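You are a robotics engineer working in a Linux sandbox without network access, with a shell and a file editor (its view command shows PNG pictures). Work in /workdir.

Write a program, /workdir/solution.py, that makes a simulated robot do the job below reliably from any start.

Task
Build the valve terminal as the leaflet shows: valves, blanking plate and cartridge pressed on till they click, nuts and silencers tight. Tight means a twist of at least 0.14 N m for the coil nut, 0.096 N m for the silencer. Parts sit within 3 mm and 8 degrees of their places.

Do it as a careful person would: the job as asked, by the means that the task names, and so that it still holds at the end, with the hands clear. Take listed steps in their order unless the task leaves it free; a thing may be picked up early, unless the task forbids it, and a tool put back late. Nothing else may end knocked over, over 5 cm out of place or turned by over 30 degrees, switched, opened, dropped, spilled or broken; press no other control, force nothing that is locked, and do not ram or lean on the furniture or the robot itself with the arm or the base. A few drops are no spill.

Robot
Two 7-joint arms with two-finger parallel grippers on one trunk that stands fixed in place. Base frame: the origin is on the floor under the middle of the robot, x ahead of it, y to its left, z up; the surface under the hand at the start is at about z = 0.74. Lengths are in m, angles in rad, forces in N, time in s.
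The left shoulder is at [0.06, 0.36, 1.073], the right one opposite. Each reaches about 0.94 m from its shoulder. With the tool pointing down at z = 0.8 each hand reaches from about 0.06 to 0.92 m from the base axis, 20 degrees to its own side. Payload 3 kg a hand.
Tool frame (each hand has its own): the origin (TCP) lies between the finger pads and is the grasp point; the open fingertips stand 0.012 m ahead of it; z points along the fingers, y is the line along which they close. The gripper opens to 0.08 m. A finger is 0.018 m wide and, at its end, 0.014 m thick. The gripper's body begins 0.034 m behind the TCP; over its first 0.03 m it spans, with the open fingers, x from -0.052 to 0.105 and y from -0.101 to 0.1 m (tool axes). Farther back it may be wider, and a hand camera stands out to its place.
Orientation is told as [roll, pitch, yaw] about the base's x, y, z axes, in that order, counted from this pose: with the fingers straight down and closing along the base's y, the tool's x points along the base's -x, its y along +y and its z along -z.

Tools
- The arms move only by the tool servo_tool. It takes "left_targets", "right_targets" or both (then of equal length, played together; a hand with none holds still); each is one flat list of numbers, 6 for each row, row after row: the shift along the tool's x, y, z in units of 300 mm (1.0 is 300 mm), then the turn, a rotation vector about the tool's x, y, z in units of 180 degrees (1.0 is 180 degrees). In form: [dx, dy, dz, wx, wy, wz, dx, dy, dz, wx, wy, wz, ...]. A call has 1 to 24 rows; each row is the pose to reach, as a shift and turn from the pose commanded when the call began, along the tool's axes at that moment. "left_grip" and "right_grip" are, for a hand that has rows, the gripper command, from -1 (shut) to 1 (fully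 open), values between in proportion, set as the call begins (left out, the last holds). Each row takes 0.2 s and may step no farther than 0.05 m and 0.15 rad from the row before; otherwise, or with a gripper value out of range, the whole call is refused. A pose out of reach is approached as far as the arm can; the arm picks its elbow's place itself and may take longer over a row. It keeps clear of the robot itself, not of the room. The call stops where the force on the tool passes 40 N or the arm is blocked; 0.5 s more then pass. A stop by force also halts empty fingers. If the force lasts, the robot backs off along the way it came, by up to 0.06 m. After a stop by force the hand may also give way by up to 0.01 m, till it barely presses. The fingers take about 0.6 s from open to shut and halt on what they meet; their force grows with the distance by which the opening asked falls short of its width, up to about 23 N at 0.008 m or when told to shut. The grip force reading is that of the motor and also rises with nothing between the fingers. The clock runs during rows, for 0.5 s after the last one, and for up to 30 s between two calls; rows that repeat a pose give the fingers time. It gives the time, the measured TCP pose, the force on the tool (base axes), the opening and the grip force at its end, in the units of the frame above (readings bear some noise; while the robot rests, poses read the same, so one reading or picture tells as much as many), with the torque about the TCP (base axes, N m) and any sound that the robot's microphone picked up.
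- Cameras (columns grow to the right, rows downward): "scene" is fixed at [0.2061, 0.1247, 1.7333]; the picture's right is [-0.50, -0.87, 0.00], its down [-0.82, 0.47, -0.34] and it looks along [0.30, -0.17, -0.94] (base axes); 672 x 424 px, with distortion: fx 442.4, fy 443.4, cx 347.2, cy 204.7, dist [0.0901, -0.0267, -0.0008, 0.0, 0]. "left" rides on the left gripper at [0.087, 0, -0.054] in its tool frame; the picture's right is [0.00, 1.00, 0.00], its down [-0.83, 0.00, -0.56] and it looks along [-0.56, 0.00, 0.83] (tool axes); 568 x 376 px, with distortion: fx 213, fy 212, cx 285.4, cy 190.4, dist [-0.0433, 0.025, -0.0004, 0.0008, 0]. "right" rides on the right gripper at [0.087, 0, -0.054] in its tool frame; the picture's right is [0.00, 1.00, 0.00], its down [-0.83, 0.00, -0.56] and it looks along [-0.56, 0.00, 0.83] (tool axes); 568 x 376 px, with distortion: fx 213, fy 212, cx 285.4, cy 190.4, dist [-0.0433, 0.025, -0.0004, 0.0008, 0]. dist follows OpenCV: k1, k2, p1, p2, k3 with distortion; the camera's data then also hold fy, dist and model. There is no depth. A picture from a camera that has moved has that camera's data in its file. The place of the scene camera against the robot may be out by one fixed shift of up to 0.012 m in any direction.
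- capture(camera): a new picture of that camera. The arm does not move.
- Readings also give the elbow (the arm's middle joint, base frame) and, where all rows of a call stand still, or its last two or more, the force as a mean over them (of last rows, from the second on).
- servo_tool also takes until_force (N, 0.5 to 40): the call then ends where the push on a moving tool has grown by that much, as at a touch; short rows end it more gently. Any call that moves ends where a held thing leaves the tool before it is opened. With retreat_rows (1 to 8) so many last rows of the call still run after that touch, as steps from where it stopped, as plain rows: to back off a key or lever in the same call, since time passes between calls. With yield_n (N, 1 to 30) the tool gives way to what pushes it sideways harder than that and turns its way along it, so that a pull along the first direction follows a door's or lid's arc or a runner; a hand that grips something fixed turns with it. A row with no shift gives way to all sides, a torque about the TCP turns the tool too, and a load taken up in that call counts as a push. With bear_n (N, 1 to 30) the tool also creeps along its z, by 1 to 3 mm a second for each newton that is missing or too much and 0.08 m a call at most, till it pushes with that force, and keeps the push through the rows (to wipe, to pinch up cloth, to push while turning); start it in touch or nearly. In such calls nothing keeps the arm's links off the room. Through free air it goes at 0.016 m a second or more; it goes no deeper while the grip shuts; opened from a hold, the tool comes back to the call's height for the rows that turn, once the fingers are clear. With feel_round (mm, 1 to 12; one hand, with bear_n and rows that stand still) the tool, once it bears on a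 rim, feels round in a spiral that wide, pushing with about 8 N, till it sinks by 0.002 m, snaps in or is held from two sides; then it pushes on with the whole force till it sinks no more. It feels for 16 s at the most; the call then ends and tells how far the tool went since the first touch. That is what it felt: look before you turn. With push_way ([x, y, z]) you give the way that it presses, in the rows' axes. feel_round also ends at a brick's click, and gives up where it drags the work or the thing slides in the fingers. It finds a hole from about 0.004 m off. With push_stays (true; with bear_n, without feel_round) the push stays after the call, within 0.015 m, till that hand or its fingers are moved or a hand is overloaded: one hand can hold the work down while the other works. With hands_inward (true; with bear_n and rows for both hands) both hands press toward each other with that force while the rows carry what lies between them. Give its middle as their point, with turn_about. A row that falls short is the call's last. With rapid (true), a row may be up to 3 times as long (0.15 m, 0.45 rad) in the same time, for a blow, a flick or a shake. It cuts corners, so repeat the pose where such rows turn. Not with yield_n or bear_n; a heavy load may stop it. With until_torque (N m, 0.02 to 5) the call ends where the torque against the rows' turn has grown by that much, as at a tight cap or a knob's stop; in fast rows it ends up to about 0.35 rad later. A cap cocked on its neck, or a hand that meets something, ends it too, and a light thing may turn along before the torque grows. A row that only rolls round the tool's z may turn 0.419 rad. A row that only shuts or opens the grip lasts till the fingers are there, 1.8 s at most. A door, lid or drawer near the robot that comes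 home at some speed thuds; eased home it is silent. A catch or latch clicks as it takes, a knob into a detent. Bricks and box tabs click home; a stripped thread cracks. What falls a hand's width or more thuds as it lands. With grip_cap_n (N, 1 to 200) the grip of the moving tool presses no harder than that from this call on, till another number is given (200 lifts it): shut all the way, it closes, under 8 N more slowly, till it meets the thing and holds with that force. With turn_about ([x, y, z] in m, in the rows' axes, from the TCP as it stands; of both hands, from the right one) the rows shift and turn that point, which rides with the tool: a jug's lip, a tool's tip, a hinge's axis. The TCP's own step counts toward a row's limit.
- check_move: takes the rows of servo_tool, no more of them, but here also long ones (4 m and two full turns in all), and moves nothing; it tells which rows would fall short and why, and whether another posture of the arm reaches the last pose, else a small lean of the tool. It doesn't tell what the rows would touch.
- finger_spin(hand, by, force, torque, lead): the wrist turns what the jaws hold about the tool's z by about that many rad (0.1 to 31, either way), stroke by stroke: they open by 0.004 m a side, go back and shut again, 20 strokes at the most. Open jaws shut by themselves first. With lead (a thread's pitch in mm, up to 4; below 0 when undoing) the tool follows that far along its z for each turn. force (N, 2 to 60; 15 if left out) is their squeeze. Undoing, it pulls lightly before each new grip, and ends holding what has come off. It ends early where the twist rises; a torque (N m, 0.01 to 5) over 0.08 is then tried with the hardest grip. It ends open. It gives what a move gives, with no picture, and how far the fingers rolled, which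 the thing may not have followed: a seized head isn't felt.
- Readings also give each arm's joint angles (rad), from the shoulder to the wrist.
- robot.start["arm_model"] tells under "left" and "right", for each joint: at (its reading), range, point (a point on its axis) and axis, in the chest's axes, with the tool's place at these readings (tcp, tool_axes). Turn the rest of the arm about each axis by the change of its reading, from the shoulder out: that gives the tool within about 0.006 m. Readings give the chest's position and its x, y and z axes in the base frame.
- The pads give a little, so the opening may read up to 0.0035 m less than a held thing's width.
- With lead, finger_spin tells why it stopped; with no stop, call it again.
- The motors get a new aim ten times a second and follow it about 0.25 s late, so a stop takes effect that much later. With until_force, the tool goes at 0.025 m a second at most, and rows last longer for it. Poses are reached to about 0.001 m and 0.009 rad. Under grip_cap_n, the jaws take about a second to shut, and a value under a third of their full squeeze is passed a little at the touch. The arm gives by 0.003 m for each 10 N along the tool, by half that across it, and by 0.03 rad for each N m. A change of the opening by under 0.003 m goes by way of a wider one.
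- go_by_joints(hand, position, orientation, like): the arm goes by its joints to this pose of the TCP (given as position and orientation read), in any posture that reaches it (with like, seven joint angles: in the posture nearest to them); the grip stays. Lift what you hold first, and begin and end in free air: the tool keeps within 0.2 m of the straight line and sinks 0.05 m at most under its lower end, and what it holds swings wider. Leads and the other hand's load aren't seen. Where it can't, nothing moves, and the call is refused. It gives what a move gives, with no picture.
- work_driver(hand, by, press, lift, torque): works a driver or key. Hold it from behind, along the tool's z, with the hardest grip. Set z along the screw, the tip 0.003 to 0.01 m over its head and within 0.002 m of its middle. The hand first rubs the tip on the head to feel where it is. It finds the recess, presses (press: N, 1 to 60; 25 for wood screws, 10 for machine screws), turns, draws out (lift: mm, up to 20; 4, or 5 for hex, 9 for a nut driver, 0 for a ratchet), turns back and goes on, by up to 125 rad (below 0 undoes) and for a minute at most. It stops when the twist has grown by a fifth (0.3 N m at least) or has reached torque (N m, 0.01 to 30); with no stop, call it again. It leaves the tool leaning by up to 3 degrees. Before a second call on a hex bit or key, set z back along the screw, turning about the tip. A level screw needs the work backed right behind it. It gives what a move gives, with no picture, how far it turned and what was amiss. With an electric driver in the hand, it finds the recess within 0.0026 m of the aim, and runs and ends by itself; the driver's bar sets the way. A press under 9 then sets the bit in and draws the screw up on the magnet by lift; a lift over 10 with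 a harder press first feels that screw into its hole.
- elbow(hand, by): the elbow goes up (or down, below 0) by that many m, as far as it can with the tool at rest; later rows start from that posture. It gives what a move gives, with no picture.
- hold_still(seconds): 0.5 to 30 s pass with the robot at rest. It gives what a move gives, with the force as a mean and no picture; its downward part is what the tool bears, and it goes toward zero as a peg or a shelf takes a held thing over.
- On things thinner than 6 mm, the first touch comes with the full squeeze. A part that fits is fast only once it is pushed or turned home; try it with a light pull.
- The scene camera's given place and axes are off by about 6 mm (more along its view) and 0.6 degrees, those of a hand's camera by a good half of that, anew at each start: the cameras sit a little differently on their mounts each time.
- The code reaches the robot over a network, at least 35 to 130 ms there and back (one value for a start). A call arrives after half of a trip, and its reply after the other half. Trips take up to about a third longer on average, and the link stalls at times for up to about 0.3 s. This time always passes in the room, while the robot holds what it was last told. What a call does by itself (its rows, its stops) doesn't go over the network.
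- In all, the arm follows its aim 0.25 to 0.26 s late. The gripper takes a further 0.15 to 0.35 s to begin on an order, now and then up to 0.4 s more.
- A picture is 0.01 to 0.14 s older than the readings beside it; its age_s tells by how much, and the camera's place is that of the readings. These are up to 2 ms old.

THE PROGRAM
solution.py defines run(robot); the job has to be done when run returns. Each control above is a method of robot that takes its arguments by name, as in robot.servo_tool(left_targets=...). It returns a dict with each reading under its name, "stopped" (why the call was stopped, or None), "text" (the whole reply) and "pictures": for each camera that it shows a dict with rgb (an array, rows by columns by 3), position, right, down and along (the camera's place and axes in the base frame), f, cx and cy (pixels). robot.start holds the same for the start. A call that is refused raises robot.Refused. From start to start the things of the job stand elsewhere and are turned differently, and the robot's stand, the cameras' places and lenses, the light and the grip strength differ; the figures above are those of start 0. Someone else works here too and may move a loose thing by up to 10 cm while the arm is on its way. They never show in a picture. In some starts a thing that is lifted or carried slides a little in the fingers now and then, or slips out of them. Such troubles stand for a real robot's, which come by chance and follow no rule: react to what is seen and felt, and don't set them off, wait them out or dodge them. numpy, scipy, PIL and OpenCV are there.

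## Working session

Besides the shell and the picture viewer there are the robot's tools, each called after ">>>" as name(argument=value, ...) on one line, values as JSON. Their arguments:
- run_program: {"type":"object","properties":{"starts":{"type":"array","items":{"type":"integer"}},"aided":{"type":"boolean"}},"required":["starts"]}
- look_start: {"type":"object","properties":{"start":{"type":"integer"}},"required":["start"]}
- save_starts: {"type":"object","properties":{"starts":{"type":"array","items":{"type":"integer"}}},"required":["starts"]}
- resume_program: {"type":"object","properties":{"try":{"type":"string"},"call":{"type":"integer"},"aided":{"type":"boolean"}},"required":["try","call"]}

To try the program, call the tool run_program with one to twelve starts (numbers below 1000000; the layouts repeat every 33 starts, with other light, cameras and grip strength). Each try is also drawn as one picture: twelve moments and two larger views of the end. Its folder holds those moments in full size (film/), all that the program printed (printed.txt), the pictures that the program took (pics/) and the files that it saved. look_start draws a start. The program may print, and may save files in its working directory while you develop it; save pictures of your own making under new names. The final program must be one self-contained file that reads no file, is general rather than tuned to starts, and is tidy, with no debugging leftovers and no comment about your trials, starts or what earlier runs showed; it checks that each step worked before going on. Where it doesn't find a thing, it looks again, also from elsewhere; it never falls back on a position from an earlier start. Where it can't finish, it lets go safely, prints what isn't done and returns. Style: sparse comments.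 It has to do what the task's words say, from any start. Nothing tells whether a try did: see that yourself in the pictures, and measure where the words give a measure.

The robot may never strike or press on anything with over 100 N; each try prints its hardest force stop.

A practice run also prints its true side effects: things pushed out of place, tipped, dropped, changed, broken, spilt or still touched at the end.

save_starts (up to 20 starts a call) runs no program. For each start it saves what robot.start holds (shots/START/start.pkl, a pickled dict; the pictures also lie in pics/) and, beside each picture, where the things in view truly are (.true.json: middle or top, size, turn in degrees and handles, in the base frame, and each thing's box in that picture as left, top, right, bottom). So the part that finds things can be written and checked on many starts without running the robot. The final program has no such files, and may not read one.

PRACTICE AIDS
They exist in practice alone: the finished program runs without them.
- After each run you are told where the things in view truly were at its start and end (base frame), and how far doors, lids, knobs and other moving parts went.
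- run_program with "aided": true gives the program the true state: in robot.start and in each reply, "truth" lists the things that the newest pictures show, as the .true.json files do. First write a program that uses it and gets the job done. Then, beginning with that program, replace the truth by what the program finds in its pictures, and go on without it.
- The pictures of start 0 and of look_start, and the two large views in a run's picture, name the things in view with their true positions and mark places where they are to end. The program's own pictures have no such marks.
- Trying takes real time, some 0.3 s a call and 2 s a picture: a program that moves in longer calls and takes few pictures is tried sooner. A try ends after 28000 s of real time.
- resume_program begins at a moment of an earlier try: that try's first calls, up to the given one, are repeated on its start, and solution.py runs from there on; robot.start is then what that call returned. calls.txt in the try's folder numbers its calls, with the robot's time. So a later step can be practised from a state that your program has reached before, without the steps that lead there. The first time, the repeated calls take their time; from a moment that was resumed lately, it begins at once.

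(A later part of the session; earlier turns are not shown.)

>>> run_program(starts=[25,8,5,14,21,23,3,6,7,1,4,18], aided=true)

```text
start 25: the program ran to its end; ended at 904 s after 532 calls; force stops 0; side effects: none; picture: runs/015_start25/film.png
truly, at the start (base frame, m): solenoid coil middle [0.601, -0.169, 0.764], turned -123.0 degrees; solenoid coil middle [0.552, -0.225, 0.764], turned -82.0 degrees; solenoid coil middle [0.57, -0.101, 0.764], turned -57.0 degrees; red valve middle [0.623, 0.167, 0.781], turned -178.0 degrees; yellow valve middle [0.5, 0.212, 0.781], turned 47.0 degrees; green valve middle [0.563, 0.036, 0.781], turned 0.0 degrees; coil nut middle [0.774, 0.246, 0.754], turned 21.0 degrees; coil nut middle [0.613, -0.223, 0.754], turned 24.0 degrees; coil nut middle [0.699, 0.268, 0.754], turned 138.0 degrees; blanking plate middle [0.568, 0.183, 0.756], turned -83.0 degrees; silencer middle [0.783, 0.114, 0.766], turned -95.0 degrees; silencer middle [0.6, -0.029, 0.766], turned 53.0 degrees; supply cartridge middle [0.52, -0.155, 0.763], turned 115.0 degrees; lab shirt middle [0.607, 0.491, 0.79]; valve manifold middle [0.691, 0.01, 0.77], turned -90.0 degrees; valve kit board middle [0.656, 0.01, 0.748], turned -90.0 degrees
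truly, at the end (base frame, m): solenoid coil middle [0.726, 0.084, 0.826], turned -92.0 degrees; solenoid coil middle [0.725, -0.014, 0.826], turned -88.0 degrees; solenoid coil middle [0.726, 0.035, 0.826], turned -90.0 degrees; red valve middle [0.713, 0.085, 0.819], turned -92.0 degrees; yellow valve middle [0.713, 0.035, 0.819], turned -91.0 degrees; green valve middle [0.713, -0.015, 0.819], turned -88.0 degrees; coil nut middle [0.719, -0.015, 0.848], turned -126.0 degrees; coil nut middle [0.719, 0.035, 0.848], turned -66.0 degrees; coil nut middle [0.719, 0.085, 0.848], turned 117.0 degrees; blanking plate middle [0.713, -0.065, 0.795], turned -90.0 degrees; silencer middle [0.545, 0.109, 0.766], turned 121.0 degrees; silencer middle [0.6, -0.029, 0.766], turned 53.0 degrees; supply cartridge middle [0.52, -0.155, 0.763], turned 115.0 degrees; lab shirt middle [0.607, 0.491, 0.79]; folded lab shirt middle [0.655, -0.444, 0.769], turned -89.0 degrees; folded lab shirt middle [0.672, -0.439, 0.749], turned -91.0 degrees
Mishap: the coil nut is not down yet.
Mishap: the coil nut is not down yet.
Mishap: the coil nut is not down yet.
Mishap: the coil nut is not down yet.
Not done: coil nut, cartridge, silencer, silencer.
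sim 904 s, cpu 74 s, 532 calls

start 8: the program ran to its end; ended at 1817 s after 1036 calls; force stops 0; side effects: none; picture: runs/015_start8/film.png
truly, at the start (base frame, m): solenoid coil middle [0.668, -0.155, 0.764], turned -90.0 degrees; solenoid coil middle [0.905, -0.219, 0.764], turned 159.0 degrees; solenoid coil middle [0.6, 0.044, 0.764], turned -46.0 degrees; red valve middle [0.681, 0.272, 0.781], turned -153.0 degrees; yellow valve middle [0.638, -0.091, 0.781], turned 27.0 degrees; green valve middle [0.796, 0.282, 0.781], turned 94.0 degrees; coil nut middle [0.752, -0.173, 0.754], turned 148.0 degrees; coil nut middle [0.706, -0.021, 0.754], turned 157.0 degrees; coil nut middle [0.598, -0.174, 0.754], turned -30.0 degrees; blanking plate middle [0.605, 0.147, 0.756], turned -95.0 degrees; silencer middle [0.569, 0.303, 0.759], turned -119.0 degrees; silencer middle [0.596, -0.219, 0.766], turned -126.0 degrees; supply cartridge middle [0.714, -0.209, 0.763], turned -14.0 degrees; folded lab shirt middle [0.755, -0.444, 0.769], turned -89.0 degrees; folded lab shirt middle [0.772, -0.439, 0.749], turned -91.0 degrees; valve manifold middle [0.791, 0.01, 0.77], turned -90.0 degrees
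truly, at the end (base frame, m): solenoid coil middle [0.825, 0.035, 0.826], turned -90.0 degrees; solenoid coil middle [0.825, -0.016, 0.826], turned -90.0 degrees; solenoid coil middle [0.826, 0.085, 0.826], turned -91.0 degrees; red valve middle [0.813, 0.085, 0.819], turned -91.0 degrees; yellow valve middle [0.813, 0.035, 0.819], turned -91.0 degrees; green valve middle [0.813, -0.015, 0.819], turned -92.0 degrees; coil nut middle [0.819, -0.015, 0.848], turned -70.0 degrees; coil nut middle [0.819, 0.035, 0.848], turned -149.0 degrees; coil nut middle [0.819, 0.085, 0.848], turned 45.0 degrees; blanking plate middle [0.813, -0.065, 0.795], turned -91.0 degrees; silencer middle [0.758, -0.052, 0.798], turned -144.0 degrees; silencer middle [0.758, 0.072, 0.798], turned -164.0 degrees; supply cartridge middle [0.758, 0.01, 0.795], turned 15.0 degrees; lab shirt middle [0.707, 0.491, 0.79]
Mishap: the fingers missed the coil nut.
Mishap: the silencer is not down yet.
Mishap: the silencer is not tight yet.
Mishap: the silencer is not tight yet.
Mishap: the silencer is not tight yet.
Mishap: the silencer is not down yet.
Not done: silencer.
sim 1817 s, cpu 112 s, 1036 calls

start 5: the program ran to its end; ended at 1908 s after 1142 calls; force stops 0; side effects: none; picture: runs/015_start5/film.png
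truly, at the start (base frame, m): solenoid coil middle [0.855, -0.314, 0.764], turned 143.0 degrees; solenoid coil middle [0.678, -0.327, 0.764], turned 40.0 degrees; solenoid coil middle [0.854, -0.088, 0.764], turned -134.0 degrees; red valve middle [0.585, -0.122, 0.781], turned -17.0 degrees; yellow valve middle [0.665, 0.203, 0.778], turned 152.0 degrees; green valve middle [0.85, 0.09, 0.781], turned 110.0 degrees; coil nut middle [0.773, 0.13, 0.754], turned 131.0 degrees; coil nut middle [0.528, 0.087, 0.746], turned 47.0 degrees; coil nut middle [0.563, -0.265, 0.754], turned 46.0 degrees; blanking plate middle [0.574, 0.025, 0.756], turned -94.0 degrees; silencer middle [0.833, 0.046, 0.766], turned -95.0 degrees; silencer middle [0.654, -0.196, 0.766], turned -54.0 degrees; supply cartridge middle [0.527, -0.179, 0.756], turned 73.0 degrees; lab shirt middle [0.657, 0.391, 0.79]; valve kit board middle [0.706, -0.09, 0.748], turned -90.0 degrees; valve manifold middle [0.741, -0.09, 0.77], turned -90.0 degrees
truly, at the end (base frame, m): solenoid coil middle [0.775, -0.116, 0.826], turned -93.0 degrees; solenoid coil middle [0.775, -0.065, 0.826], turned -90.0 degrees; solenoid coil middle [0.775, -0.015, 0.826], turned -92.0 degrees; red valve middle [0.763, -0.015, 0.819], turned -92.0 degrees; yellow valve middle [0.763, -0.065, 0.819], turned -91.0 degrees; green valve middle [0.763, -0.115, 0.819], turned -92.0 degrees; coil nut middle [0.769, -0.065, 0.848], turned 88.0 degrees; coil nut middle [0.769, -0.115, 0.848], turned 166.0 degrees; coil nut middle [0.769, -0.015, 0.848], turned -136.0 degrees; blanking plate middle [0.763, -0.165, 0.795], turned -90.0 degrees; silencer middle [0.708, -0.152, 0.798], turned -22.0 degrees; silencer middle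 [0.708, -0.028, 0.798], turned 176.0 degrees; supply cartridge middle [0.708, -0.09, 0.795], turned 72.0 degrees; lab shirt middle [0.657, 0.391, 0.79]; folded lab shirt middle [0.705, -0.544, 0.769], turned -89.0 degrees
Mishap: the red valve slipped out of the fingers.
Mishap: the coil nut slipped out of the fingers.
Mishap: found no coil nut that the fingers can get at.
Mishap: the silencer is not down yet.
Mishap: the silencer is not down yet.
Mishap: the silencer is not down yet.
Mishap: the silencer is not tight yet.
The valve terminal is built.
sim 1908 s, cpu 201 s, 1142 calls

start 14: the program ran to its end; ended at 1135 s after 637 calls; force stops 0; side effects: none; picture: runs/015_start14/film.png
truly, at the start (base frame, m): solenoid coil middle [0.527, 0.052, 0.764], turned -91.0 degrees; solenoid coil middle [0.661, -0.172, 0.764], turned 37.0 degrees; solenoid coil middle [0.807, -0.067, 0.764], turned -166.0 degrees; red valve middle [0.472, 0.099, 0.773], turned -169.0 degrees; yellow valve middle [0.708, 0.363, 0.775], turned -86.0 degrees; green valve middle [0.547, 0.31, 0.781], turned 0.0 degrees; coil nut middle [0.501, 0.192, 0.754], turned 123.0 degrees; coil nut middle [0.779, -0.011, 0.754], turned 151.0 degrees; coil nut middle [0.642, 0.317, 0.754], turned -162.0 degrees; blanking plate middle [0.803, 0.303, 0.756], turned -65.0 degrees; silencer middle [0.57, -0.007, 0.766], turned -56.0 degrees; silencer middle [0.51, -0.058, 0.766], turned -119.0 degrees; supply cartridge middle [0.704, -0.094, 0.763], turned -117.0 degrees; lab shirt middle [0.607, 0.541, 0.79]; valve manifold middle [0.691, 0.06, 0.77], turned -90.0 degrees; valve kit board middle [0.656, 0.06, 0.748], turned -90.0 degrees
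truly, at the end (base frame, m): solenoid coil middle [0.726, 0.135, 0.826], turned -92.0 degrees; solenoid coil middle [0.726, 0.034, 0.826], turned -92.0 degrees; solenoid coil middle [0.726, 0.084, 0.826], turned -93.0 degrees; red valve middle [0.713, 0.135, 0.819], turned -91.0 degrees; yellow valve middle [0.713, 0.085, 0.819], turned -92.0 degrees; green valve middle [0.713, 0.035, 0.819], turned -92.0 degrees; coil nut middle [0.719, 0.135, 0.848], turned -155.0 degrees; coil nut middle [0.719, 0.035, 0.848], turned -21.0 degrees; coil nut middle [0.719, 0.085, 0.848], turned -178.0 degrees; blanking plate middle [0.713, -0.015, 0.795], turned -90.0 degrees; silencer middle [0.658, -0.002, 0.798], turned -117.0 degrees; silencer middle [0.658, 0.122, 0.798], turned -131.0 degrees; supply cartridge middle [0.658, 0.06, 0.795], turned -110.0 degrees; lab shirt middle [0.607, 0.541, 0.79]; folded lab shirt middle [0.655, -0.394, 0.769], turned -89.0 degrees; folded lab shirt middle [0.672, -0.389, 0.749], turned -91.0 degrees
The valve terminal is built.
sim 1135 s, cpu 87 s, 637 calls

start 21: the program ran to its end; ended at 250 s after 162 calls; force stops 0; side effects: none; picture: runs/015_start21/film.png
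truly, at the start (base frame, m): solenoid coil middle [0.557, 0.144, 0.764], turned 170.0 degrees; solenoid coil middle [0.534, -0.163, 0.763], turned -141.0 degrees; solenoid coil middle [0.681, -0.198, 0.764], turned 77.0 degrees; red valve middle [0.647, 0.111, 0.781], turned 159.0 degrees; yellow valve middle [0.625, -0.065, 0.781], turned 118.0 degrees; green valve middle [0.833, -0.019, 0.781], turned -16.0 degrees; coil nut middle [0.514, -0.026, 0.746], turned -68.0 degrees; coil nut middle [0.862, -0.086, 0.754], turned -167.0 degrees; coil nut middle [0.651, 0.044, 0.754], turned 140.0 degrees; blanking plate middle [0.839, 0.275, 0.756], turned 161.0 degrees; silencer middle [0.679, 0.184, 0.766], turned -16.0 degrees; silencer middle [0.552, -0.097, 0.766], turned 146.0 degrees; supply cartridge middle [0.858, -0.201, 0.763], turned -38.0 degrees; lab shirt middle [0.657, 0.491, 0.79]; folded lab shirt middle [0.705, -0.444, 0.769], turned -89.0 degrees; folded lab shirt middle [0.722, -0.439, 0.749], turned -91.0 degrees
truly, at the end (base frame, m): solenoid coil middle [0.557, 0.144, 0.764], turned 170.0 degrees; solenoid coil middle [0.534, -0.163, 0.762], turned -142.0 degrees; solenoid coil middle [0.681, -0.198, 0.764], turned 77.0 degrees; red valve middle [0.763, 0.085, 0.819], turned -89.0 degrees; yellow valve middle [0.625, -0.065, 0.781], turned 118.0 degrees; green valve middle [0.627, -0.14, 0.781], turned -90.0 degrees; coil nut middle [0.514, -0.026, 0.746], turned -68.0 degrees; coil nut middle [0.862, -0.086, 0.754], turned -167.0 degrees; coil nut middle [0.651, 0.044, 0.754], turned 140.0 degrees; blanking plate middle [0.839, 0.275, 0.756], turned 161.0 degrees; silencer middle [0.679, 0.184, 0.766], turned -16.0 degrees; silencer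 middle [0.552, -0.097, 0.766], turned 146.0 degrees; supply cartridge middle [0.858, -0.201, 0.763], turned -38.0 degrees; lab shirt middle [0.657, 0.491, 0.79]; folded lab shirt middle [0.705, -0.444, 0.769], turned -89.0 degrees
Mishap: a catch was not heard to take.
Mishap: a catch was not heard to take.
Mishap: a catch was not heard to take.
Mishap: a catch was not heard to take.
Not done: red valve, yellow valve, green valve, blanking plate, coil, coil, coil, coil nut, coil nut, coil nut, cartridge, silencer, silencer.
sim 250 s, cpu 63 s, 162 calls

start 23: the program ran to its end; ended at 1168 s after 629 calls; force stops 0; side effects: none; picture: runs/015_start23/film.png
truly, at the start (base frame, m): solenoid coil middle [0.423, 0.05, 0.759], turned 177.0 degrees; solenoid coil middle [0.707, -0.264, 0.764], turned -115.0 degrees; solenoid coil middle [0.451, -0.173, 0.764], turned -142.0 degrees; red valve middle [0.649, 0.161, 0.781], turned 134.0 degrees; yellow valve middle [0.496, 0.1, 0.781], turned 150.0 degrees; green valve middle [0.428, 0.132, 0.778], turned 74.0 degrees; coil nut middle [0.736, 0.206, 0.754], turned 124.0 degrees; coil nut middle [0.748, -0.019, 0.754], turned 99.0 degrees; coil nut middle [0.615, -0.247, 0.754], turned 42.0 degrees; blanking plate middle [0.753, -0.069, 0.756], turned -45.0 degrees; silencer middle [0.619, 0.221, 0.766], turned 75.0 degrees; silencer middle [0.444, -0.026, 0.766], turned 41.0 degrees; supply cartridge middle [0.447, -0.225, 0.763], turned 3.0 degrees; valve manifold middle [0.641, -0.04, 0.77], turned -90.0 degrees; valve kit board middle [0.606, -0.04, 0.748], turned -90.0 degrees; lab shirt middle [0.557, 0.441, 0.79]
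truly, at the end (base frame, m): solenoid coil middle [0.676, -0.065, 0.826], turned -92.0 degrees; solenoid coil middle [0.676, -0.015, 0.826], turned -92.0 degrees; solenoid coil middle [0.677, 0.035, 0.826], turned -93.0 degrees; red valve middle [0.663, 0.035, 0.819], turned -92.0 degrees; yellow valve middle [0.663, -0.015, 0.819], turned -92.0 degrees; green valve middle [0.663, -0.065, 0.819], turned -92.0 degrees; coil nut middle [0.669, -0.065, 0.848], turned 18.0 degrees; coil nut middle [0.669, 0.035, 0.848], turned 8.0 degrees; coil nut middle [0.669, -0.015, 0.848], turned -52.0 degrees; blanking plate middle [0.663, -0.115, 0.795], turned -90.0 degrees; silencer middle [0.608, -0.102, 0.798], turned -2.0 degrees; silencer middle [0.608, 0.022, 0.798], turned 51.0 degrees; supply cartridge middle [0.608, -0.04, 0.795], turned 6.0 degrees; lab shirt middle [0.557, 0.441, 0.79]; folded lab shirt middle [0.605, -0.494, 0.769], turned -89.0 degrees; folded lab shirt middle [0.622, -0.489, 0.749], turned -91.0 degrees
The valve terminal is built.
sim 1168 s, cpu 100 s, 629 calls

start 3: the program ran to its end; ended at 1196 s after 684 calls; force stops 0; side effects: none; picture: runs/015_start3/film.png
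truly, at the start (base frame, m): solenoid coil middle [0.738, -0.269, 0.764], turned 159.0 degrees; solenoid coil middle [0.644, -0.231, 0.764], turned -21.0 degrees; solenoid coil middle [0.459, -0.099, 0.753], turned 84.0 degrees; red valve middle [0.499, 0.11, 0.781], turned -46.0 degrees; yellow valve middle [0.786, -0.016, 0.781], turned 11.0 degrees; green valve middle [0.772, 0.214, 0.781], turned -108.0 degrees; coil nut middle [0.687, 0.234, 0.754], turned -57.0 degrees; coil nut middle [0.661, 0.174, 0.754], turned 87.0 degrees; coil nut middle [0.586, -0.087, 0.754], turned -36.0 degrees; blanking plate middle [0.524, 0.186, 0.756], turned -145.0 degrees; silencer middle [0.575, 0.127, 0.766], turned -6.0 degrees; silencer middle [0.793, -0.153, 0.766], turned 51.0 degrees; supply cartridge middle [0.514, -0.168, 0.763], turned -144.0 degrees; lab shirt middle [0.607, 0.441, 0.79]; valve manifold middle [0.691, -0.04, 0.77], turned -90.0 degrees; valve kit board middle [0.656, -0.04, 0.748], turned -90.0 degrees
truly, at the end (base frame, m): solenoid coil middle [0.726, -0.015, 0.826], turned -90.0 degrees; solenoid coil middle [0.726, 0.034, 0.826], turned -92.0 degrees; solenoid coil middle [0.727, -0.065, 0.826], turned -88.0 degrees; red valve middle [0.713, 0.035, 0.819], turned -92.0 degrees; yellow valve middle [0.713, -0.015, 0.819], turned -91.0 degrees; green valve middle [0.713, -0.065, 0.819], turned -90.0 degrees; coil nut middle [0.719, -0.065, 0.848], turned -94.0 degrees; coil nut middle [0.719, -0.015, 0.848], turned -80.0 degrees; coil nut middle [0.719, 0.035, 0.848], turned -179.0 degrees; blanking plate middle [0.713, -0.115, 0.795], turned -90.0 degrees; silencer middle [0.658, -0.102, 0.798], turned -25.0 degrees; silencer middle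 [0.658, 0.022, 0.798], turned 72.0 degrees; supply cartridge middle [0.658, -0.04, 0.795], turned -137.0 degrees; lab shirt middle [0.607, 0.441, 0.79]; folded lab shirt middle [0.655, -0.494, 0.769], turned -89.0 degrees; folded lab shirt middle [0.672, -0.489, 0.749], turned -91.0 degrees
Mishap: the silencer slipped out of the fingers.
Mishap: the silencer slipped out of the fingers.
The valve terminal is built.
sim 1196 s, cpu 93 s, 684 calls

start 6: the program ran to its end; ended at 1466 s after 833 calls; force stops 0; side effects: none; picture: runs/015_start6/film.png
truly, at the start (base frame, m): solenoid coil middle [0.687, -0.189, 0.764], turned 24.0 degrees; solenoid coil middle [0.593, -0.204, 0.764], turned -155.0 degrees; solenoid coil middle [0.512, -0.136, 0.764], turned -80.0 degrees; red valve middle [0.692, 0.237, 0.781], turned 140.0 degrees; yellow valve middle [0.504, 0.286, 0.781], turned 60.0 degrees; green valve middle [0.494, -0.013, 0.781], turned 74.0 degrees; coil nut middle [0.577, 0.124, 0.754], turned -143.0 degrees; coil nut middle [0.738, -0.199, 0.754], turned 16.0 degrees; coil nut middle [0.809, 0.111, 0.754], turned 142.0 degrees; blanking plate middle [0.482, 0.154, 0.754], turned 128.0 degrees; silencer middle [0.627, 0.309, 0.749], turned -180.0 degrees; silencer middle [0.566, -0.081, 0.766], turned -76.0 degrees; supply cartridge middle [0.785, -0.207, 0.763], turned -51.0 degrees; folded lab shirt middle [0.655, -0.444, 0.769], turned -89.0 degrees; folded lab shirt middle [0.672, -0.439, 0.749], turned -91.0 degrees; valve manifold middle [0.691, 0.01, 0.77], turned -90.0 degrees
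truly, at the end (base frame, m): solenoid coil middle [0.725, 0.035, 0.826], turned -93.0 degrees; solenoid coil middle [0.726, -0.015, 0.826], turned -93.0 degrees; solenoid coil middle [0.726, 0.085, 0.826], turned -91.0 degrees; red valve middle [0.713, 0.085, 0.819], turned -92.0 degrees; yellow valve middle [0.713, 0.035, 0.819], turned -92.0 degrees; green valve middle [0.713, -0.015, 0.819], turned -92.0 degrees; coil nut middle [0.719, 0.035, 0.848], turned 68.0 degrees; coil nut middle [0.719, 0.085, 0.848], turned -164.0 degrees; coil nut middle [0.719, -0.015, 0.848], turned -37.0 degrees; blanking plate middle [0.713, -0.065, 0.795], turned -90.0 degrees; silencer middle [0.658, -0.052, 0.798], turned -146.0 degrees; silencer middle [0.658, 0.072, 0.798], turned 140.0 degrees; supply cartridge middle [0.658, 0.01, 0.795], turned -25.0 degrees; lab shirt middle [0.607, 0.492, 0.79]; folded lab shirt middle [0.655, -0.444, 0.769], turned -89.0 degrees; folded lab shirt middle [0.672, -0.439, 0.749], turned -91.0 degrees
Mishap: the silencer is not tight yet.
Mishap: the silencer is not tight yet.
Mishap: the silencer is not tight yet.
Mishap: the silencer is not tight yet.
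Not done: silencer.
sim 1466 s, cpu 116 s, 833 calls

start 7: the program ran to its end; ended at 1191 s after 695 calls; force stops 1, the hardest at 40 N; side effects: none; picture: runs/015_start7/film.png
truly, at the start (base frame, m): solenoid coil middle [0.591, -0.313, 0.764], turned 137.0 degrees; solenoid coil middle [0.687, -0.097, 0.764], turned -68.0 degrees; solenoid coil middle [0.404, -0.305, 0.764], turned -129.0 degrees; red valve middle [0.403, 0.127, 0.781], turned -18.0 degrees; yellow valve middle [0.347, -0.136, 0.753], turned -3.0 degrees; green valve middle [0.438, -0.133, 0.781], turned 5.0 degrees; coil nut middle [0.504, 0.023, 0.754], turned 100.0 degrees; coil nut middle [0.495, -0.155, 0.754], turned 115.0 degrees; coil nut middle [0.705, 0.078, 0.754], turned 124.0 degrees; blanking plate middle [0.394, -0.206, 0.756], turned -132.0 degrees; silencer middle [0.622, 0.13, 0.766], turned 61.0 degrees; silencer middle [0.531, -0.264, 0.766], turned -52.0 degrees; supply cartridge middle [0.674, -0.318, 0.763], turned -175.0 degrees; valve manifold middle [0.591, -0.09, 0.77], turned -90.0 degrees; valve kit board middle [0.556, -0.09, 0.748], turned -90.0 degrees; lab shirt middle [0.507, 0.391, 0.79]
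truly, at the end (base frame, m): solenoid coil middle [0.626, -0.115, 0.826], turned -92.0 degrees; solenoid coil middle [0.625, -0.015, 0.826], turned -92.0 degrees; solenoid coil middle [0.626, -0.065, 0.826], turned -91.0 degrees; red valve middle [0.613, -0.015, 0.819], turned -91.0 degrees; yellow valve middle [0.613, -0.065, 0.819], turned -91.0 degrees; green valve middle [0.613, -0.115, 0.819], turned -91.0 degrees; coil nut middle [0.619, -0.065, 0.848], turned -56.0 degrees; coil nut middle [0.619, -0.015, 0.848], turned -176.0 degrees; coil nut middle [0.619, -0.115, 0.848], turned -109.0 degrees; blanking plate middle [0.613, -0.165, 0.795], turned -90.0 degrees; silencer middle [0.622, 0.13, 0.766], turned 61.0 degrees; silencer middle [0.558, -0.028, 0.798], turned 177.0 degrees; supply cartridge middle [0.558, -0.09, 0.795], turned -128.0 degrees; lab shirt middle [0.507, 0.391, 0.79]; folded lab shirt middle [0.555, -0.544, 0.769], turned -89.0 degrees; folded lab shirt middle [0.572, -0.539, 0.749], turned -91.0 degrees
Mishap: the right hand did not get through.
Mishap: the right hand did not get through.
Mishap: the fingers missed the coil nut.
Mishap: the silencer is not down yet.
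Mishap: the silencer is not down yet.
Mishap: the silencer is not down yet.
Mishap: the silencer is not down yet.
Not done: silencer, silencer.
sim 1191 s, cpu 93 s, 695 calls

start 1: the program ran to its end; ended at 1181 s after 658 calls; force stops 0; side effects: none; picture: runs/015_start1/film.png
truly, at the start (base frame, m): solenoid coil middle [0.608, -0.061, 0.764], turned -158.0 degrees; solenoid coil middle [0.669, -0.186, 0.764], turned 171.0 degrees; solenoid coil middle [0.53, -0.15, 0.761], turned 129.0 degrees; red valve middle [0.588, 0.277, 0.781], turned 0.0 degrees; yellow valve middle [0.661, 0.232, 0.781], turned -16.0 degrees; green valve middle [0.535, 0.301, 0.777], turned -171.0 degrees; coil nut middle [0.551, -0.014, 0.754], turned -115.0 degrees; coil nut middle [0.748, -0.216, 0.754], turned 54.0 degrees; coil nut middle [0.661, 0.307, 0.746], turned 35.0 degrees; blanking plate middle [0.641, 0.123, 0.756], turned -30.0 degrees; silencer middle [0.566, 0.16, 0.766], turned 170.0 degrees; silencer middle [0.694, -0.24, 0.766], turned -160.0 degrees; supply cartridge middle [0.593, -0.144, 0.763], turned -110.0 degrees; valve manifold middle [0.741, 0.01, 0.77], turned -90.0 degrees; valve kit board middle [0.706, 0.01, 0.748], turned -90.0 degrees; lab shirt middle [0.657, 0.491, 0.79]
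truly, at the end (base frame, m): solenoid coil middle [0.776, 0.084, 0.826], turned -93.0 degrees; solenoid coil middle [0.776, 0.034, 0.826], turned -92.0 degrees; solenoid coil middle [0.776, -0.015, 0.826], turned -93.0 degrees; red valve middle [0.763, 0.085, 0.819], turned -92.0 degrees; yellow valve middle [0.763, 0.035, 0.819], turned -91.0 degrees; green valve middle [0.763, -0.015, 0.819], turned -92.0 degrees; coil nut middle [0.769, 0.085, 0.848], turned -48.0 degrees; coil nut middle [0.769, 0.035, 0.848], turned 3.0 degrees; coil nut middle [0.769, -0.015, 0.848], turned -164.0 degrees; blanking plate middle [0.763, -0.065, 0.795], turned -90.0 degrees; silencer middle [0.708, 0.072, 0.798], turned 177.0 degrees; silencer middle [0.708, -0.052, 0.798], turned -84.0 degrees; supply cartridge middle [0.708, 0.01, 0.795], turned -97.0 degrees; lab shirt middle [0.657, 0.491, 0.79]; folded lab shirt middle [0.705, -0.444, 0.769], turned -89.0 degrees
The valve terminal is built.
sim 1181 s, cpu 108 s, 658 calls

start 4: the program ran to its end; ended at 1263 s after 755 calls; force stops 0; side effects: none; picture: runs/015_start4/film.png
truly, at the start (base frame, m): solenoid coil middle [0.617, -0.023, 0.764], turned -176.0 degrees; solenoid coil middle [0.386, -0.191, 0.764], turned -116.0 degrees; solenoid coil middle [0.38, -0.274, 0.764], turned -123.0 degrees; red valve middle [0.395, -0.081, 0.781], turned 162.0 degrees; yellow valve middle [0.376, 0.019, 0.781], turned 96.0 degrees; green valve middle [0.296, -0.033, 0.781], turned 25.0 degrees; coil nut middle [0.316, -0.197, 0.754], turned -151.0 degrees; coil nut middle [0.441, 0.23, 0.754], turned -155.0 degrees; coil nut middle [0.524, -0.275, 0.754], turned 154.0 degrees; blanking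 plate middle [0.28, 0.156, 0.754], turned -80.0 degrees; silencer middle [0.301, 0.202, 0.766], turned -122.0 degrees; silencer middle [0.301, -0.284, 0.766], turned 83.0 degrees; supply cartridge middle [0.265, -0.116, 0.756], turned -115.0 degrees; valve manifold middle [0.491, -0.04, 0.77], turned -90.0 degrees; folded lab shirt middle [0.455, -0.494, 0.769], turned -89.0 degrees; folded lab shirt middle [0.472, -0.489, 0.749], turned -91.0 degrees
truly, at the end (base frame, m): solenoid coil middle [0.526, -0.015, 0.826], turned -90.0 degrees; solenoid coil middle [0.526, 0.035, 0.826], turned -91.0 degrees; solenoid coil middle [0.526, -0.066, 0.826], turned -92.0 degrees; red valve middle [0.513, 0.035, 0.819], turned -92.0 degrees; yellow valve middle [0.513, -0.015, 0.819], turned -90.0 degrees; green valve middle [0.513, -0.065, 0.819], turned -91.0 degrees; coil nut middle [0.519, -0.015, 0.848], turned -108.0 degrees; coil nut middle [0.519, -0.065, 0.848], turned -22.0 degrees; coil nut middle [0.519, 0.035, 0.848], turned 79.0 degrees; blanking plate middle [0.513, -0.115, 0.795], turned -90.0 degrees; silencer middle [0.458, -0.102, 0.798], turned 173.0 degrees; silencer middle [0.458, 0.022, 0.798], turned 153.0 degrees; supply cartridge middle [0.458, -0.04, 0.795], turned -43.0 degrees; lab shirt middle [0.407, 0.441, 0.79]; folded lab shirt middle [0.455, -0.494, 0.769], turned -89.0 degrees; lab shirt middle [0.627, 0.441, 0.79]
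Mishap: the silencer is not down yet.
Mishap: the silencer is not down yet.
Mishap: the silencer is not tight yet.
Mishap: the silencer is not tight yet.
Mishap: the silencer is not down yet.
Not done: silencer.
sim 1263 s, cpu 94 s, 755 calls

start 18: the program ran to its end; ended at 667 s after 505 calls; force stops 0; side effects: none; picture: runs/015_start18/film.png
truly, at the start (base frame, m): solenoid coil middle [0.485, 0.056, 0.763], turned -135.0 degrees; solenoid coil middle [0.568, -0.175, 0.764], turned 133.0 degrees; solenoid coil middle [0.464, -0.08, 0.753], turned 85.0 degrees; red valve middle [0.529, 0.117, 0.781], turned -88.0 degrees; yellow valve middle [0.623, 0.141, 0.781], turned -169.0 degrees; green valve middle [0.699, 0.1, 0.781], turned -118.0 degrees; coil nut middle [0.773, 0.13, 0.754], turned 12.0 degrees; coil nut middle [0.721, 0.16, 0.754], turned 84.0 degrees; coil nut middle [0.637, 0.075, 0.754], turned 70.0 degrees; blanking plate middle [0.472, -0.007, 0.748], turned 167.0 degrees; silencer middle [0.593, -0.102, 0.766], turned 92.0 degrees; silencer middle [0.742, -0.321, 0.766], turned -166.0 degrees; supply cartridge middle [0.714, -0.286, 0.763], turned -73.0 degrees; lab shirt middle [0.607, 0.391, 0.79]; wash basket middle [0.721, 0.385, 0.77], turned 90.0 degrees; lab shirt middle [0.827, 0.392, 0.79]
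truly, at the end (base frame, m): solenoid coil middle [0.485, 0.06, 0.763], turned -135.0 degrees; solenoid coil middle [0.575, -0.02, 0.764], turned -91.0 degrees; solenoid coil middle [0.464, -0.08, 0.753], turned 85.0 degrees; red valve middle [0.713, -0.015, 0.819], turned -90.0 degrees; yellow valve middle [0.713, -0.065, 0.819], turned -90.0 degrees; green valve middle [0.713, -0.115, 0.819], turned -89.0 degrees; coil nut middle [0.773, 0.13, 0.754], turned 12.0 degrees; coil nut middle [0.721, 0.16, 0.754], turned 84.0 degrees; coil nut middle [0.637, 0.075, 0.754], turned 70.0 degrees; blanking plate middle [0.713, -0.165, 0.795], turned -90.0 degrees; silencer middle [0.593, -0.102, 0.766], turned 92.0 degrees; silencer middle [0.742, -0.321, 0.766], turned -166.0 degrees; supply cartridge middle [0.714, -0.286, 0.763], turned -73.0 degrees; lab shirt middle [0.607, 0.391, 0.79]; folded lab shirt middle [0.655, -0.544, 0.769], turned -89.0 degrees; folded lab shirt middle [0.672, -0.539, 0.749], turned -91.0 degrees
Mishap: something is in the way to the blanking plate.
Mishap: the right hand did not get through.
Mishap: the right hand did not get through.
Mishap: the right hand did not get through.
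Mishap: the coil did not go on.
Mishap: the right hand did not get through.
Mishap: the right hand did not get through.
Mishap: the coil did not go on.
Mishap: the coil did not go on.
Not done: coil, coil, coil, coil nut, coil nut, coil nut, cartridge, silencer, silencer.
sim 667 s, cpu 103 s, 505 calls
```

```bash
cd /workdir; ls; wc -l src/*.py; ls runs | tail -30
```

```text
__pycache__
data
dev
pics
runs
shots
solution.py
src
start0
tmp
tools_mont.py
tr.py
  164 src/a_geom.py
  172 src/b_kit.py
  161 src/c_arm.py
  114 src/d_camera.py
   84 src/e_board.py
  187 src/f_find.py
  244 src/g_plan.py
  170 src/h_bench.py
  268 src/i_skills.py
  207 src/j_job.py
 1771 total
012_start388
012_start421
012_start454
012_start487
013_start0
013_start1
013_start18
013_start19
013_start2
013_start3
013_start30
013_start4
013_start5
013_start6
013_start7
013_start8
014_start25
014_start27
015_start1
015_start14
015_start18
015_start21
015_start23
015_start25
015_start3
015_start4
015_start5
015_start6
015_start7
015_start8
```

```bash
cd /workdir; cat src/i_skills.py
```

```text
# ---------------------------------------------------------------- handling

class Load:
    """A part in the fingers, with its pose in the tool frame."""

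    def __init__(self, kind, pose, width):
        self.kind, self.pose, self.width = kind, pose, width


class Thread:
    """Turns to the seat and the twist asked for; the pitch, then heights over the foot and widths to spin and to tighten at."""

    def __init__(self, turns, torque, *sizes):
        self.turns, self.torque = turns, torque
        self.pitch, self.level, self.width, self.knurl, self.knurl_width = np.array(sizes) * MM


THREADS = {NUT: Thread(6, 0.14, 1.25, 9.5, 21.2, 8.5, 21.2), SILENCER: Thread(3, 0.096, 1, 28, 15, 18.5, 18.6)}


def rings(*radii):
    return [np.zeros(3)] + [rot(2 * np.pi * k / n * Z) @ -X * radius for radius, n in radii for k in range(n)]


class Hands(Bench):
    """Takes parts, puts them down, and fits them."""

    SEARCH = rings((1.0 * MM, 5), (2.0 * MM, 7))

    def confirm(self, arm, part, room):
        """Checks on the part from above it; False if it turned out to lie otherwise than was thought."""
        sight = self.sight_of(part, self.look(arm))
        if part.doubts > 1 or not shows([sight], part):
            return True
        pose = settle([sight.view], part.kind, part.pose, room.relief) if tilt_of(part.pose) < DEG else part.pose
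        if quality([sight], part.kind, pose) > 0.45 and part.kind.apart(pose, part.pose) < 2.5 * MM:
            turn = difference(pose, part.pose)[3:] * (not part.kind.round)
            part.pose = nudge(part.pose, np.r_[difference(pose, part.pose, part.kind.core)[:3], turn], part.kind.core)
            return True
        LOG("doubt", part.kind.name, quality([sight], part.kind, pose), part.kind.apart(pose, part.pose) * 1000)
        part.doubts += 1
        self.forget(part)
        self.search(part.kind, part.centre)
        return False

    def take(self, plan):
        """Picks the part up; False if the plan has to be made anew."""
        arm, part = plan.arm, plan.part
        pick = part.pose @ plan.grip
        slant = 0.03 * upward(pick) * (abs(pick[2, 1]) > 0.05)
        part.failures.append(pick)
        self.use(arm)
        self.travel(arm, shifted(pick, slant), plan.width + SPARE)
        if not self.confirm(arm, part, self.room(part)):
            return False
        pick = part.pose @ plan.grip
        self.forget(part)
        for goal in (shifted(pick, slant if slant.any() else 0.025 * Z), pick):
            if self.feel(arm, goal) and norm(arm.pose[:3, 3] - pick[:3, 3]) > 3 * MM:
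                raise Mishap(f"something is in the way to the {part.kind.name}")
        if arm.miss(pick) > 2 * MM:
            self.feel(arm, pick)
        arm.grip(0)
        LOG("grip", plan.width * 1000, arm.width * 1000, float(arm.read("finger_force")), arm.force)
        if not 0.7 * plan.width < arm.width < plan.width + 4.5 * MM:
            arm.grip(plan.width + SPARE)
            raise Mishap(f"the fingers missed the {part.kind.name}")
        self.gone.remove(part)
        nominal = inv(plan.grip)
        off = difference(inv(arm.pose) @ part.pose, nominal, plan.grip[:3, 3])
        self.load = Load(part.kind, nudge(nominal, off * [1, 0, 1, 0, 1, 0], plan.grip[:3, 3]), arm.width)
        if slant.any():
            self.play(arm, straight(arm.pose, shifted(arm.pose, slant), 0.01))
        return True

    def inspect_load(self, arm):
        """Measures how the part sits in the fingers; it may have slid up or down."""
        view, kind = self.look(arm), self.load.kind
        start, pivot = arm.pose @ self.load.pose, inv(self.load.pose)[:3, 3]
        prior = spread([0.3 * MM, 0.3 * MM, 1.5 * MM], [0.004, 0.004, 0.1 if kind in VALVES else 0.005])
        slides = np.arange(-4, 9) * 1.5 * MM
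        poses, _, found = map(np.array, zip(*(align([view], kind.outline, shifted(start, -slide * Z), prior, (3, 2, 1.5), pivot)
                                              for slide in slides)))
        total, area = Sight(view).likeness(kind, poses, True)
        moved = abs(difference(poses, start, pivot)[:, 2])
        k = np.argmax(found + 0.3 * total / (area + 1e-6) / kind.clarity - 6 * moved - 0.04 * (moved > 2 * MM))
        LOG("load", kind.name, found[k], total[k] / (area[k] + 1e-6) / kind.clarity, difference(poses[k], start, pivot) * 1000,
            TRUTH(self.rig.board @ poses[k], kind))
        if found[k] > 0.25:
            self.load.pose = inv(arm.pose) @ poses[k]

    def let_go(self, arm):
        width, self.load = self.load.width, None
        arm.grip(width + SPARE)

    def put_down(self, plan):
        arm, kind = plan.arm, plan.part.kind
        self.travel(arm, plan.goal @ inv(self.load.pose))
        self.inspect_load(arm)
        goal = plan.goal @ inv(self.load.pose)
        self.feel(arm, shifted(goal, -4 * MM * Z), 3)
        pose = arm.pose @ self.load.pose
        height = apply(pose, kind.shape.corners)[:, 2].min()
        LOG("down", height * 1000)
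        self.let_go(arm)
        if height > 8 * MM:
            raise Mishap(f"the {kind.name} came down on something")
        self.loose.append(Part(kind, at_rest(kind, shifted(pose, -height * Z))))

    def height(self, arm, goal):
        """How far the load is above the goal."""
        return (arm.pose @ self.load.pose)[2, 3] - goal[2, 3]

    def touches(self, arm, goal, lead):
        """Sets the load down on the goal, then on spots round it, and yields its height; astray, that is lead."""
        self.travel(arm, goal @ inv(self.load.pose))
        self.inspect_load(arm)
        for offset in self.SEARCH:
            hover = shifted(goal, offset + (lead + 3.5 * MM) * Z) @ inv(self.load.pose)
            if hover[2, 3] < arm.pose[2, 3]:
                self.feel(arm, hover)
            else:
                above = shifted(arm.pose, (hover[2, 3] - arm.pose[2, 3]) * Z)
                self.play(arm, [above, *arm.path(above, hover), hover])
            self.trim(arm, hover, self.load.pose[:3, 3])
            LOG("hover", offset * 1000, ((arm.pose @ self.load.pose)[:3, 3] - goal[:3, 3]) * 1000)
            self.feel(arm, shifted(arm.pose, -(lead + 7.5 * MM) * Z), 4)
            LOG("touch", ((arm.pose @ self.load.pose)[:3, 3] - goal[:3, 3]) * 1000, arm.force)
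            if self.height(arm, goal) > 3 * MM:
                self.inspect_load(arm)
            yield self.height(arm, goal)
        raise Mishap(f"the {self.load.kind.name} did not go on")

    def press(self, arm, force):
        """Pushes down till a catch takes or the force is reached, and steers against any sideways load."""
        start, catches, pushed = arm.pose, self.rig.catches, np.zeros(3)
        inward = unit((apply(inv(self.rig.board), arm.shoulder) - start[:3, 3]) * [1, 1, 0])
        sideways = np.zeros(3)
        for _ in range(12):
            step = (0.25 * inward - Z) * 2 * MM + 0.1 * MM * sideways
            stopped = self.play(arm, [shifted(arm.pose, step)] * 3)
            pushed, sideways = (pushed + step) * (not stopped), arm.force * [1, 1, 0]
            LOG("press", arm.force, (arm.pose[:3, 3] - start[:3, 3]) * 1000, self.rig.catches)
            if stopped or self.rig.catches > catches or arm.force[2] > force - 3 or start[2, 3] - arm.pose[2, 3] > 8 * MM:
                break
        if pushed.any():
            self.play(arm, [shifted(arm.pose, arm.pose[:3, 3] - start[:3, 3] - pushed)] * 2)

    def holds_fast(self, arm):
        """Pulls lightly at the load."""
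        start = arm.pose
        for _ in range(7):
            self.play(arm, [shifted(arm.pose, MM * Z)] * 4)
            LOG("pull", arm.force, (arm.pose[:3, 3] - start[:3, 3]) * 1000)
            if arm.force[2] < -1.2 or arm.pose[2, 3] - start[2, 3] > 3 * MM:
                break
        return arm.force[2] < -1.2

    def prod(self, part, force):
        """Presses on the top of a fitted part with the shut fingertips; returns how much too high they met it."""
        top = apply(part.pose, np.r_[HOLDS[part.kind][0][0][0] * MM, 0, part.kind.shape.corners[:, 2].max()])
        yaws, pitches = (a.ravel() * DEG for a in np.meshgrid(ANYHOW, (0, 8, -8, 15, -15, 22)))
        tools = frame(top + 9 * MM * abs(np.sin(pitches))[:, None] * Z, attitude(yaws, pitches)) @ frame(-12 * MM * Z)
        costs = self.room().crowding(shifted(tools, 2 * MM * Z), 0) + 5 * abs(pitches)
        for arm in self.arms:
            rolls = arm.polar(self.rig.board @ np.concatenate([[arm.pose], tools]))[:, 5]
            total = costs + strain(arm, tools) + 0.1 * abs(rolls[1:] - rolls[0])
            if np.isfinite(total.min()):
                break
        else:
            raise Mishap(f"no room to press on the {part.kind.name}")
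        tool = tools[total.argmin()]
        self.use(arm)
        self.travel(arm, tool, 0.0)
        self.feel(arm, shifted(tool, -3 * MM * Z), 4)
        height = arm.pose[2, 3] - tool[2, 3]
        if force:
            self.press(arm, force)
        LOG("prod", part.kind.name, height * 1000, (arm.pose[2, 3] - tool[2, 3]) * 1000, lean_of(tool) / DEG, self.rig.catches)
        return min(height, arm.pose[2, 3] - tool[2, 3])

    def roll(self, arm, axis, angle, step, sink, torque):
        """Grips and turns clockwise round the upright axis; returns whether that torque stopped it, and how far it got."""
        start, upright = arm.pose, lean_of(arm.pose) < 3 * DEG
        n = int(np.ceil(angle / (step if upright else min(step, 0.14))))
        shares = np.r_[0, np.arange(1, n + 1), n] / n
        if upright:
            rows = start @ frame(sink * shares[:, None] * Z, rot(angle * shares[:, None] * Z))
        else:
            rows = shifted(twirl(start, axis, angle * shares), -sink * shares[:, None] * Z)
        stopped = self.play(arm, rows, 0.0, until_torque=torque, **({"yield_n": 2} if upright and sink else {}))
        before, after = arm.polar(self.rig.board @ np.array([start, arm.pose]))[:, 5]
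        LOG("roll", torque, after - before, stopped[-60:-40], arm.pose[:3, 3] * 1000, arm.width * 1000, arm.force, arm.read("ft_torque"), self.rig.catches)
        if arm.width < 8 * MM:
            raise Mishap("the fingers lost what they were turning")
        return "torque" in stopped, after - before

    def stroke(self, arm, axis, angle):
        return self.roll(arm, axis, angle, 0.4, (0.3 + 0.17 * angle) * MM, 0.1)

    def regrip(self, arm, tool, width, room):
        """Opens and goes to the start of a stroke."""
        start, axis = arm.pose, tool[:3, 3] + 8 * MM * tool[:3, 2]
        beside = norm(start[:3, 3] - tool[:3, 3]) < 0.015 and abs(tool[2, 0] - start[2, 0]) < 3 * DEG
        if beside:
            before, after = arm.polar(self.rig.board @ np.array([start, tool]))[:, 5]
            n = int(np.ceil(abs(after - before) / (0.4 if lean_of(tool) < 3 * DEG else 0.14) + 0.01))
            way = twirl(tool, axis, (before - after) * np.linspace(1, 0, n + 1))
            beside = np.isfinite(room.crowding(way, width)).all()
        if beside:
            arm.grip(width + SPARE)
            self.play(arm, list(way) + [tool], rapid=True)
        else:
            arm.grip(max(arm.width, width + SPARE))
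            self.use(arm)
            self.travel(arm, tool, width + SPARE)
            if self.feel(arm, tool) and arm.miss(tool) > 3 * MM:
                raise Mishap("something is in the way of the fingers")

    def start_thread(self, arm, goal):
        """Turns the load onto its thread; returns by what angle."""
        thread, room = THREADS[self.load.kind], self.room()
        axis = goal[:3, 3] + thread.level * Z
        for height in self.touches(arm, shifted(goal, thread.turns * thread.pitch * Z), 4 * MM):
            if height < 3.5 * MM:
                way = twirl(arm.pose, axis, np.arange(1, 50) * 0.1)
                rolls = arm.polar(self.rig.board @ way)[:, 5] - arm.sense * arm.range[6].mean()
                free = (room.crowding(way, self.load.width) < 1) & np.isfinite(strain(arm, way)) & (rolls < 2.5)
                turned = self.stroke(arm, axis, 0.1 * max(1, np.argmin(np.r_[free, False])))[1]
                if self.holds_fast(arm):
                    self.let_go(arm)
                    return turned

    def strokes(self, part, level, width):
        """Brings the open fingers to the part again and again; yields the arm, the axis and the angle it can turn by."""
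        axis, room = part.pose[:3, 3] + level * Z, self.room(part)
        arm, tool, angle = plan_stroke(axis, width, room, self.arms)
        if angle < 0.3:
            raise Mishap(f"no room to turn the {part.kind.name}")
        while True:
            self.regrip(arm, tool, width, room)
            self.trim(arm, tool, 8 * MM * Z, (0.3 if part.kind is NUT else 0.6) * MM)
            yield arm, axis, angle

    def tighten(self, part, thread):
        """True once the part has twice withstood more than the twist asked for."""
        held = 0
        for margin, (arm, axis, angle) in zip((1.5, 1.5, 1.5, 1.3, 1.3, 1.15, 1.15), self.strokes(part, thread.knurl, thread.knurl_width)):
            resisted, gained = self.roll(arm, axis, min(angle, 1.1), 0.05, 0, margin * thread.torque)
            held += resisted and gained > 0.03
            if held == 2:
                break
        arm.grip(thread.knurl_width + SPARE)
        return held == 2

    def screw(self, part, turned):
        """Runs a part that is that far on its thread down to the seat, and tightens it."""
        thread = THREADS[part.kind]
        for arm, axis, angle in self.strokes(part, thread.level, thread.width):
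            resisted, gained = self.stroke(arm, axis, angle)
            turned += max(gained, 0.5)
            if turned / (2 * np.pi) > thread.turns + (-0.3 if resisted else 0.7):
                break
        LOG("screwed", turned / 2 / np.pi)
        if not self.tighten(part, thread):
            raise Mishap(f"the {part.kind.name} is not tight yet")
```

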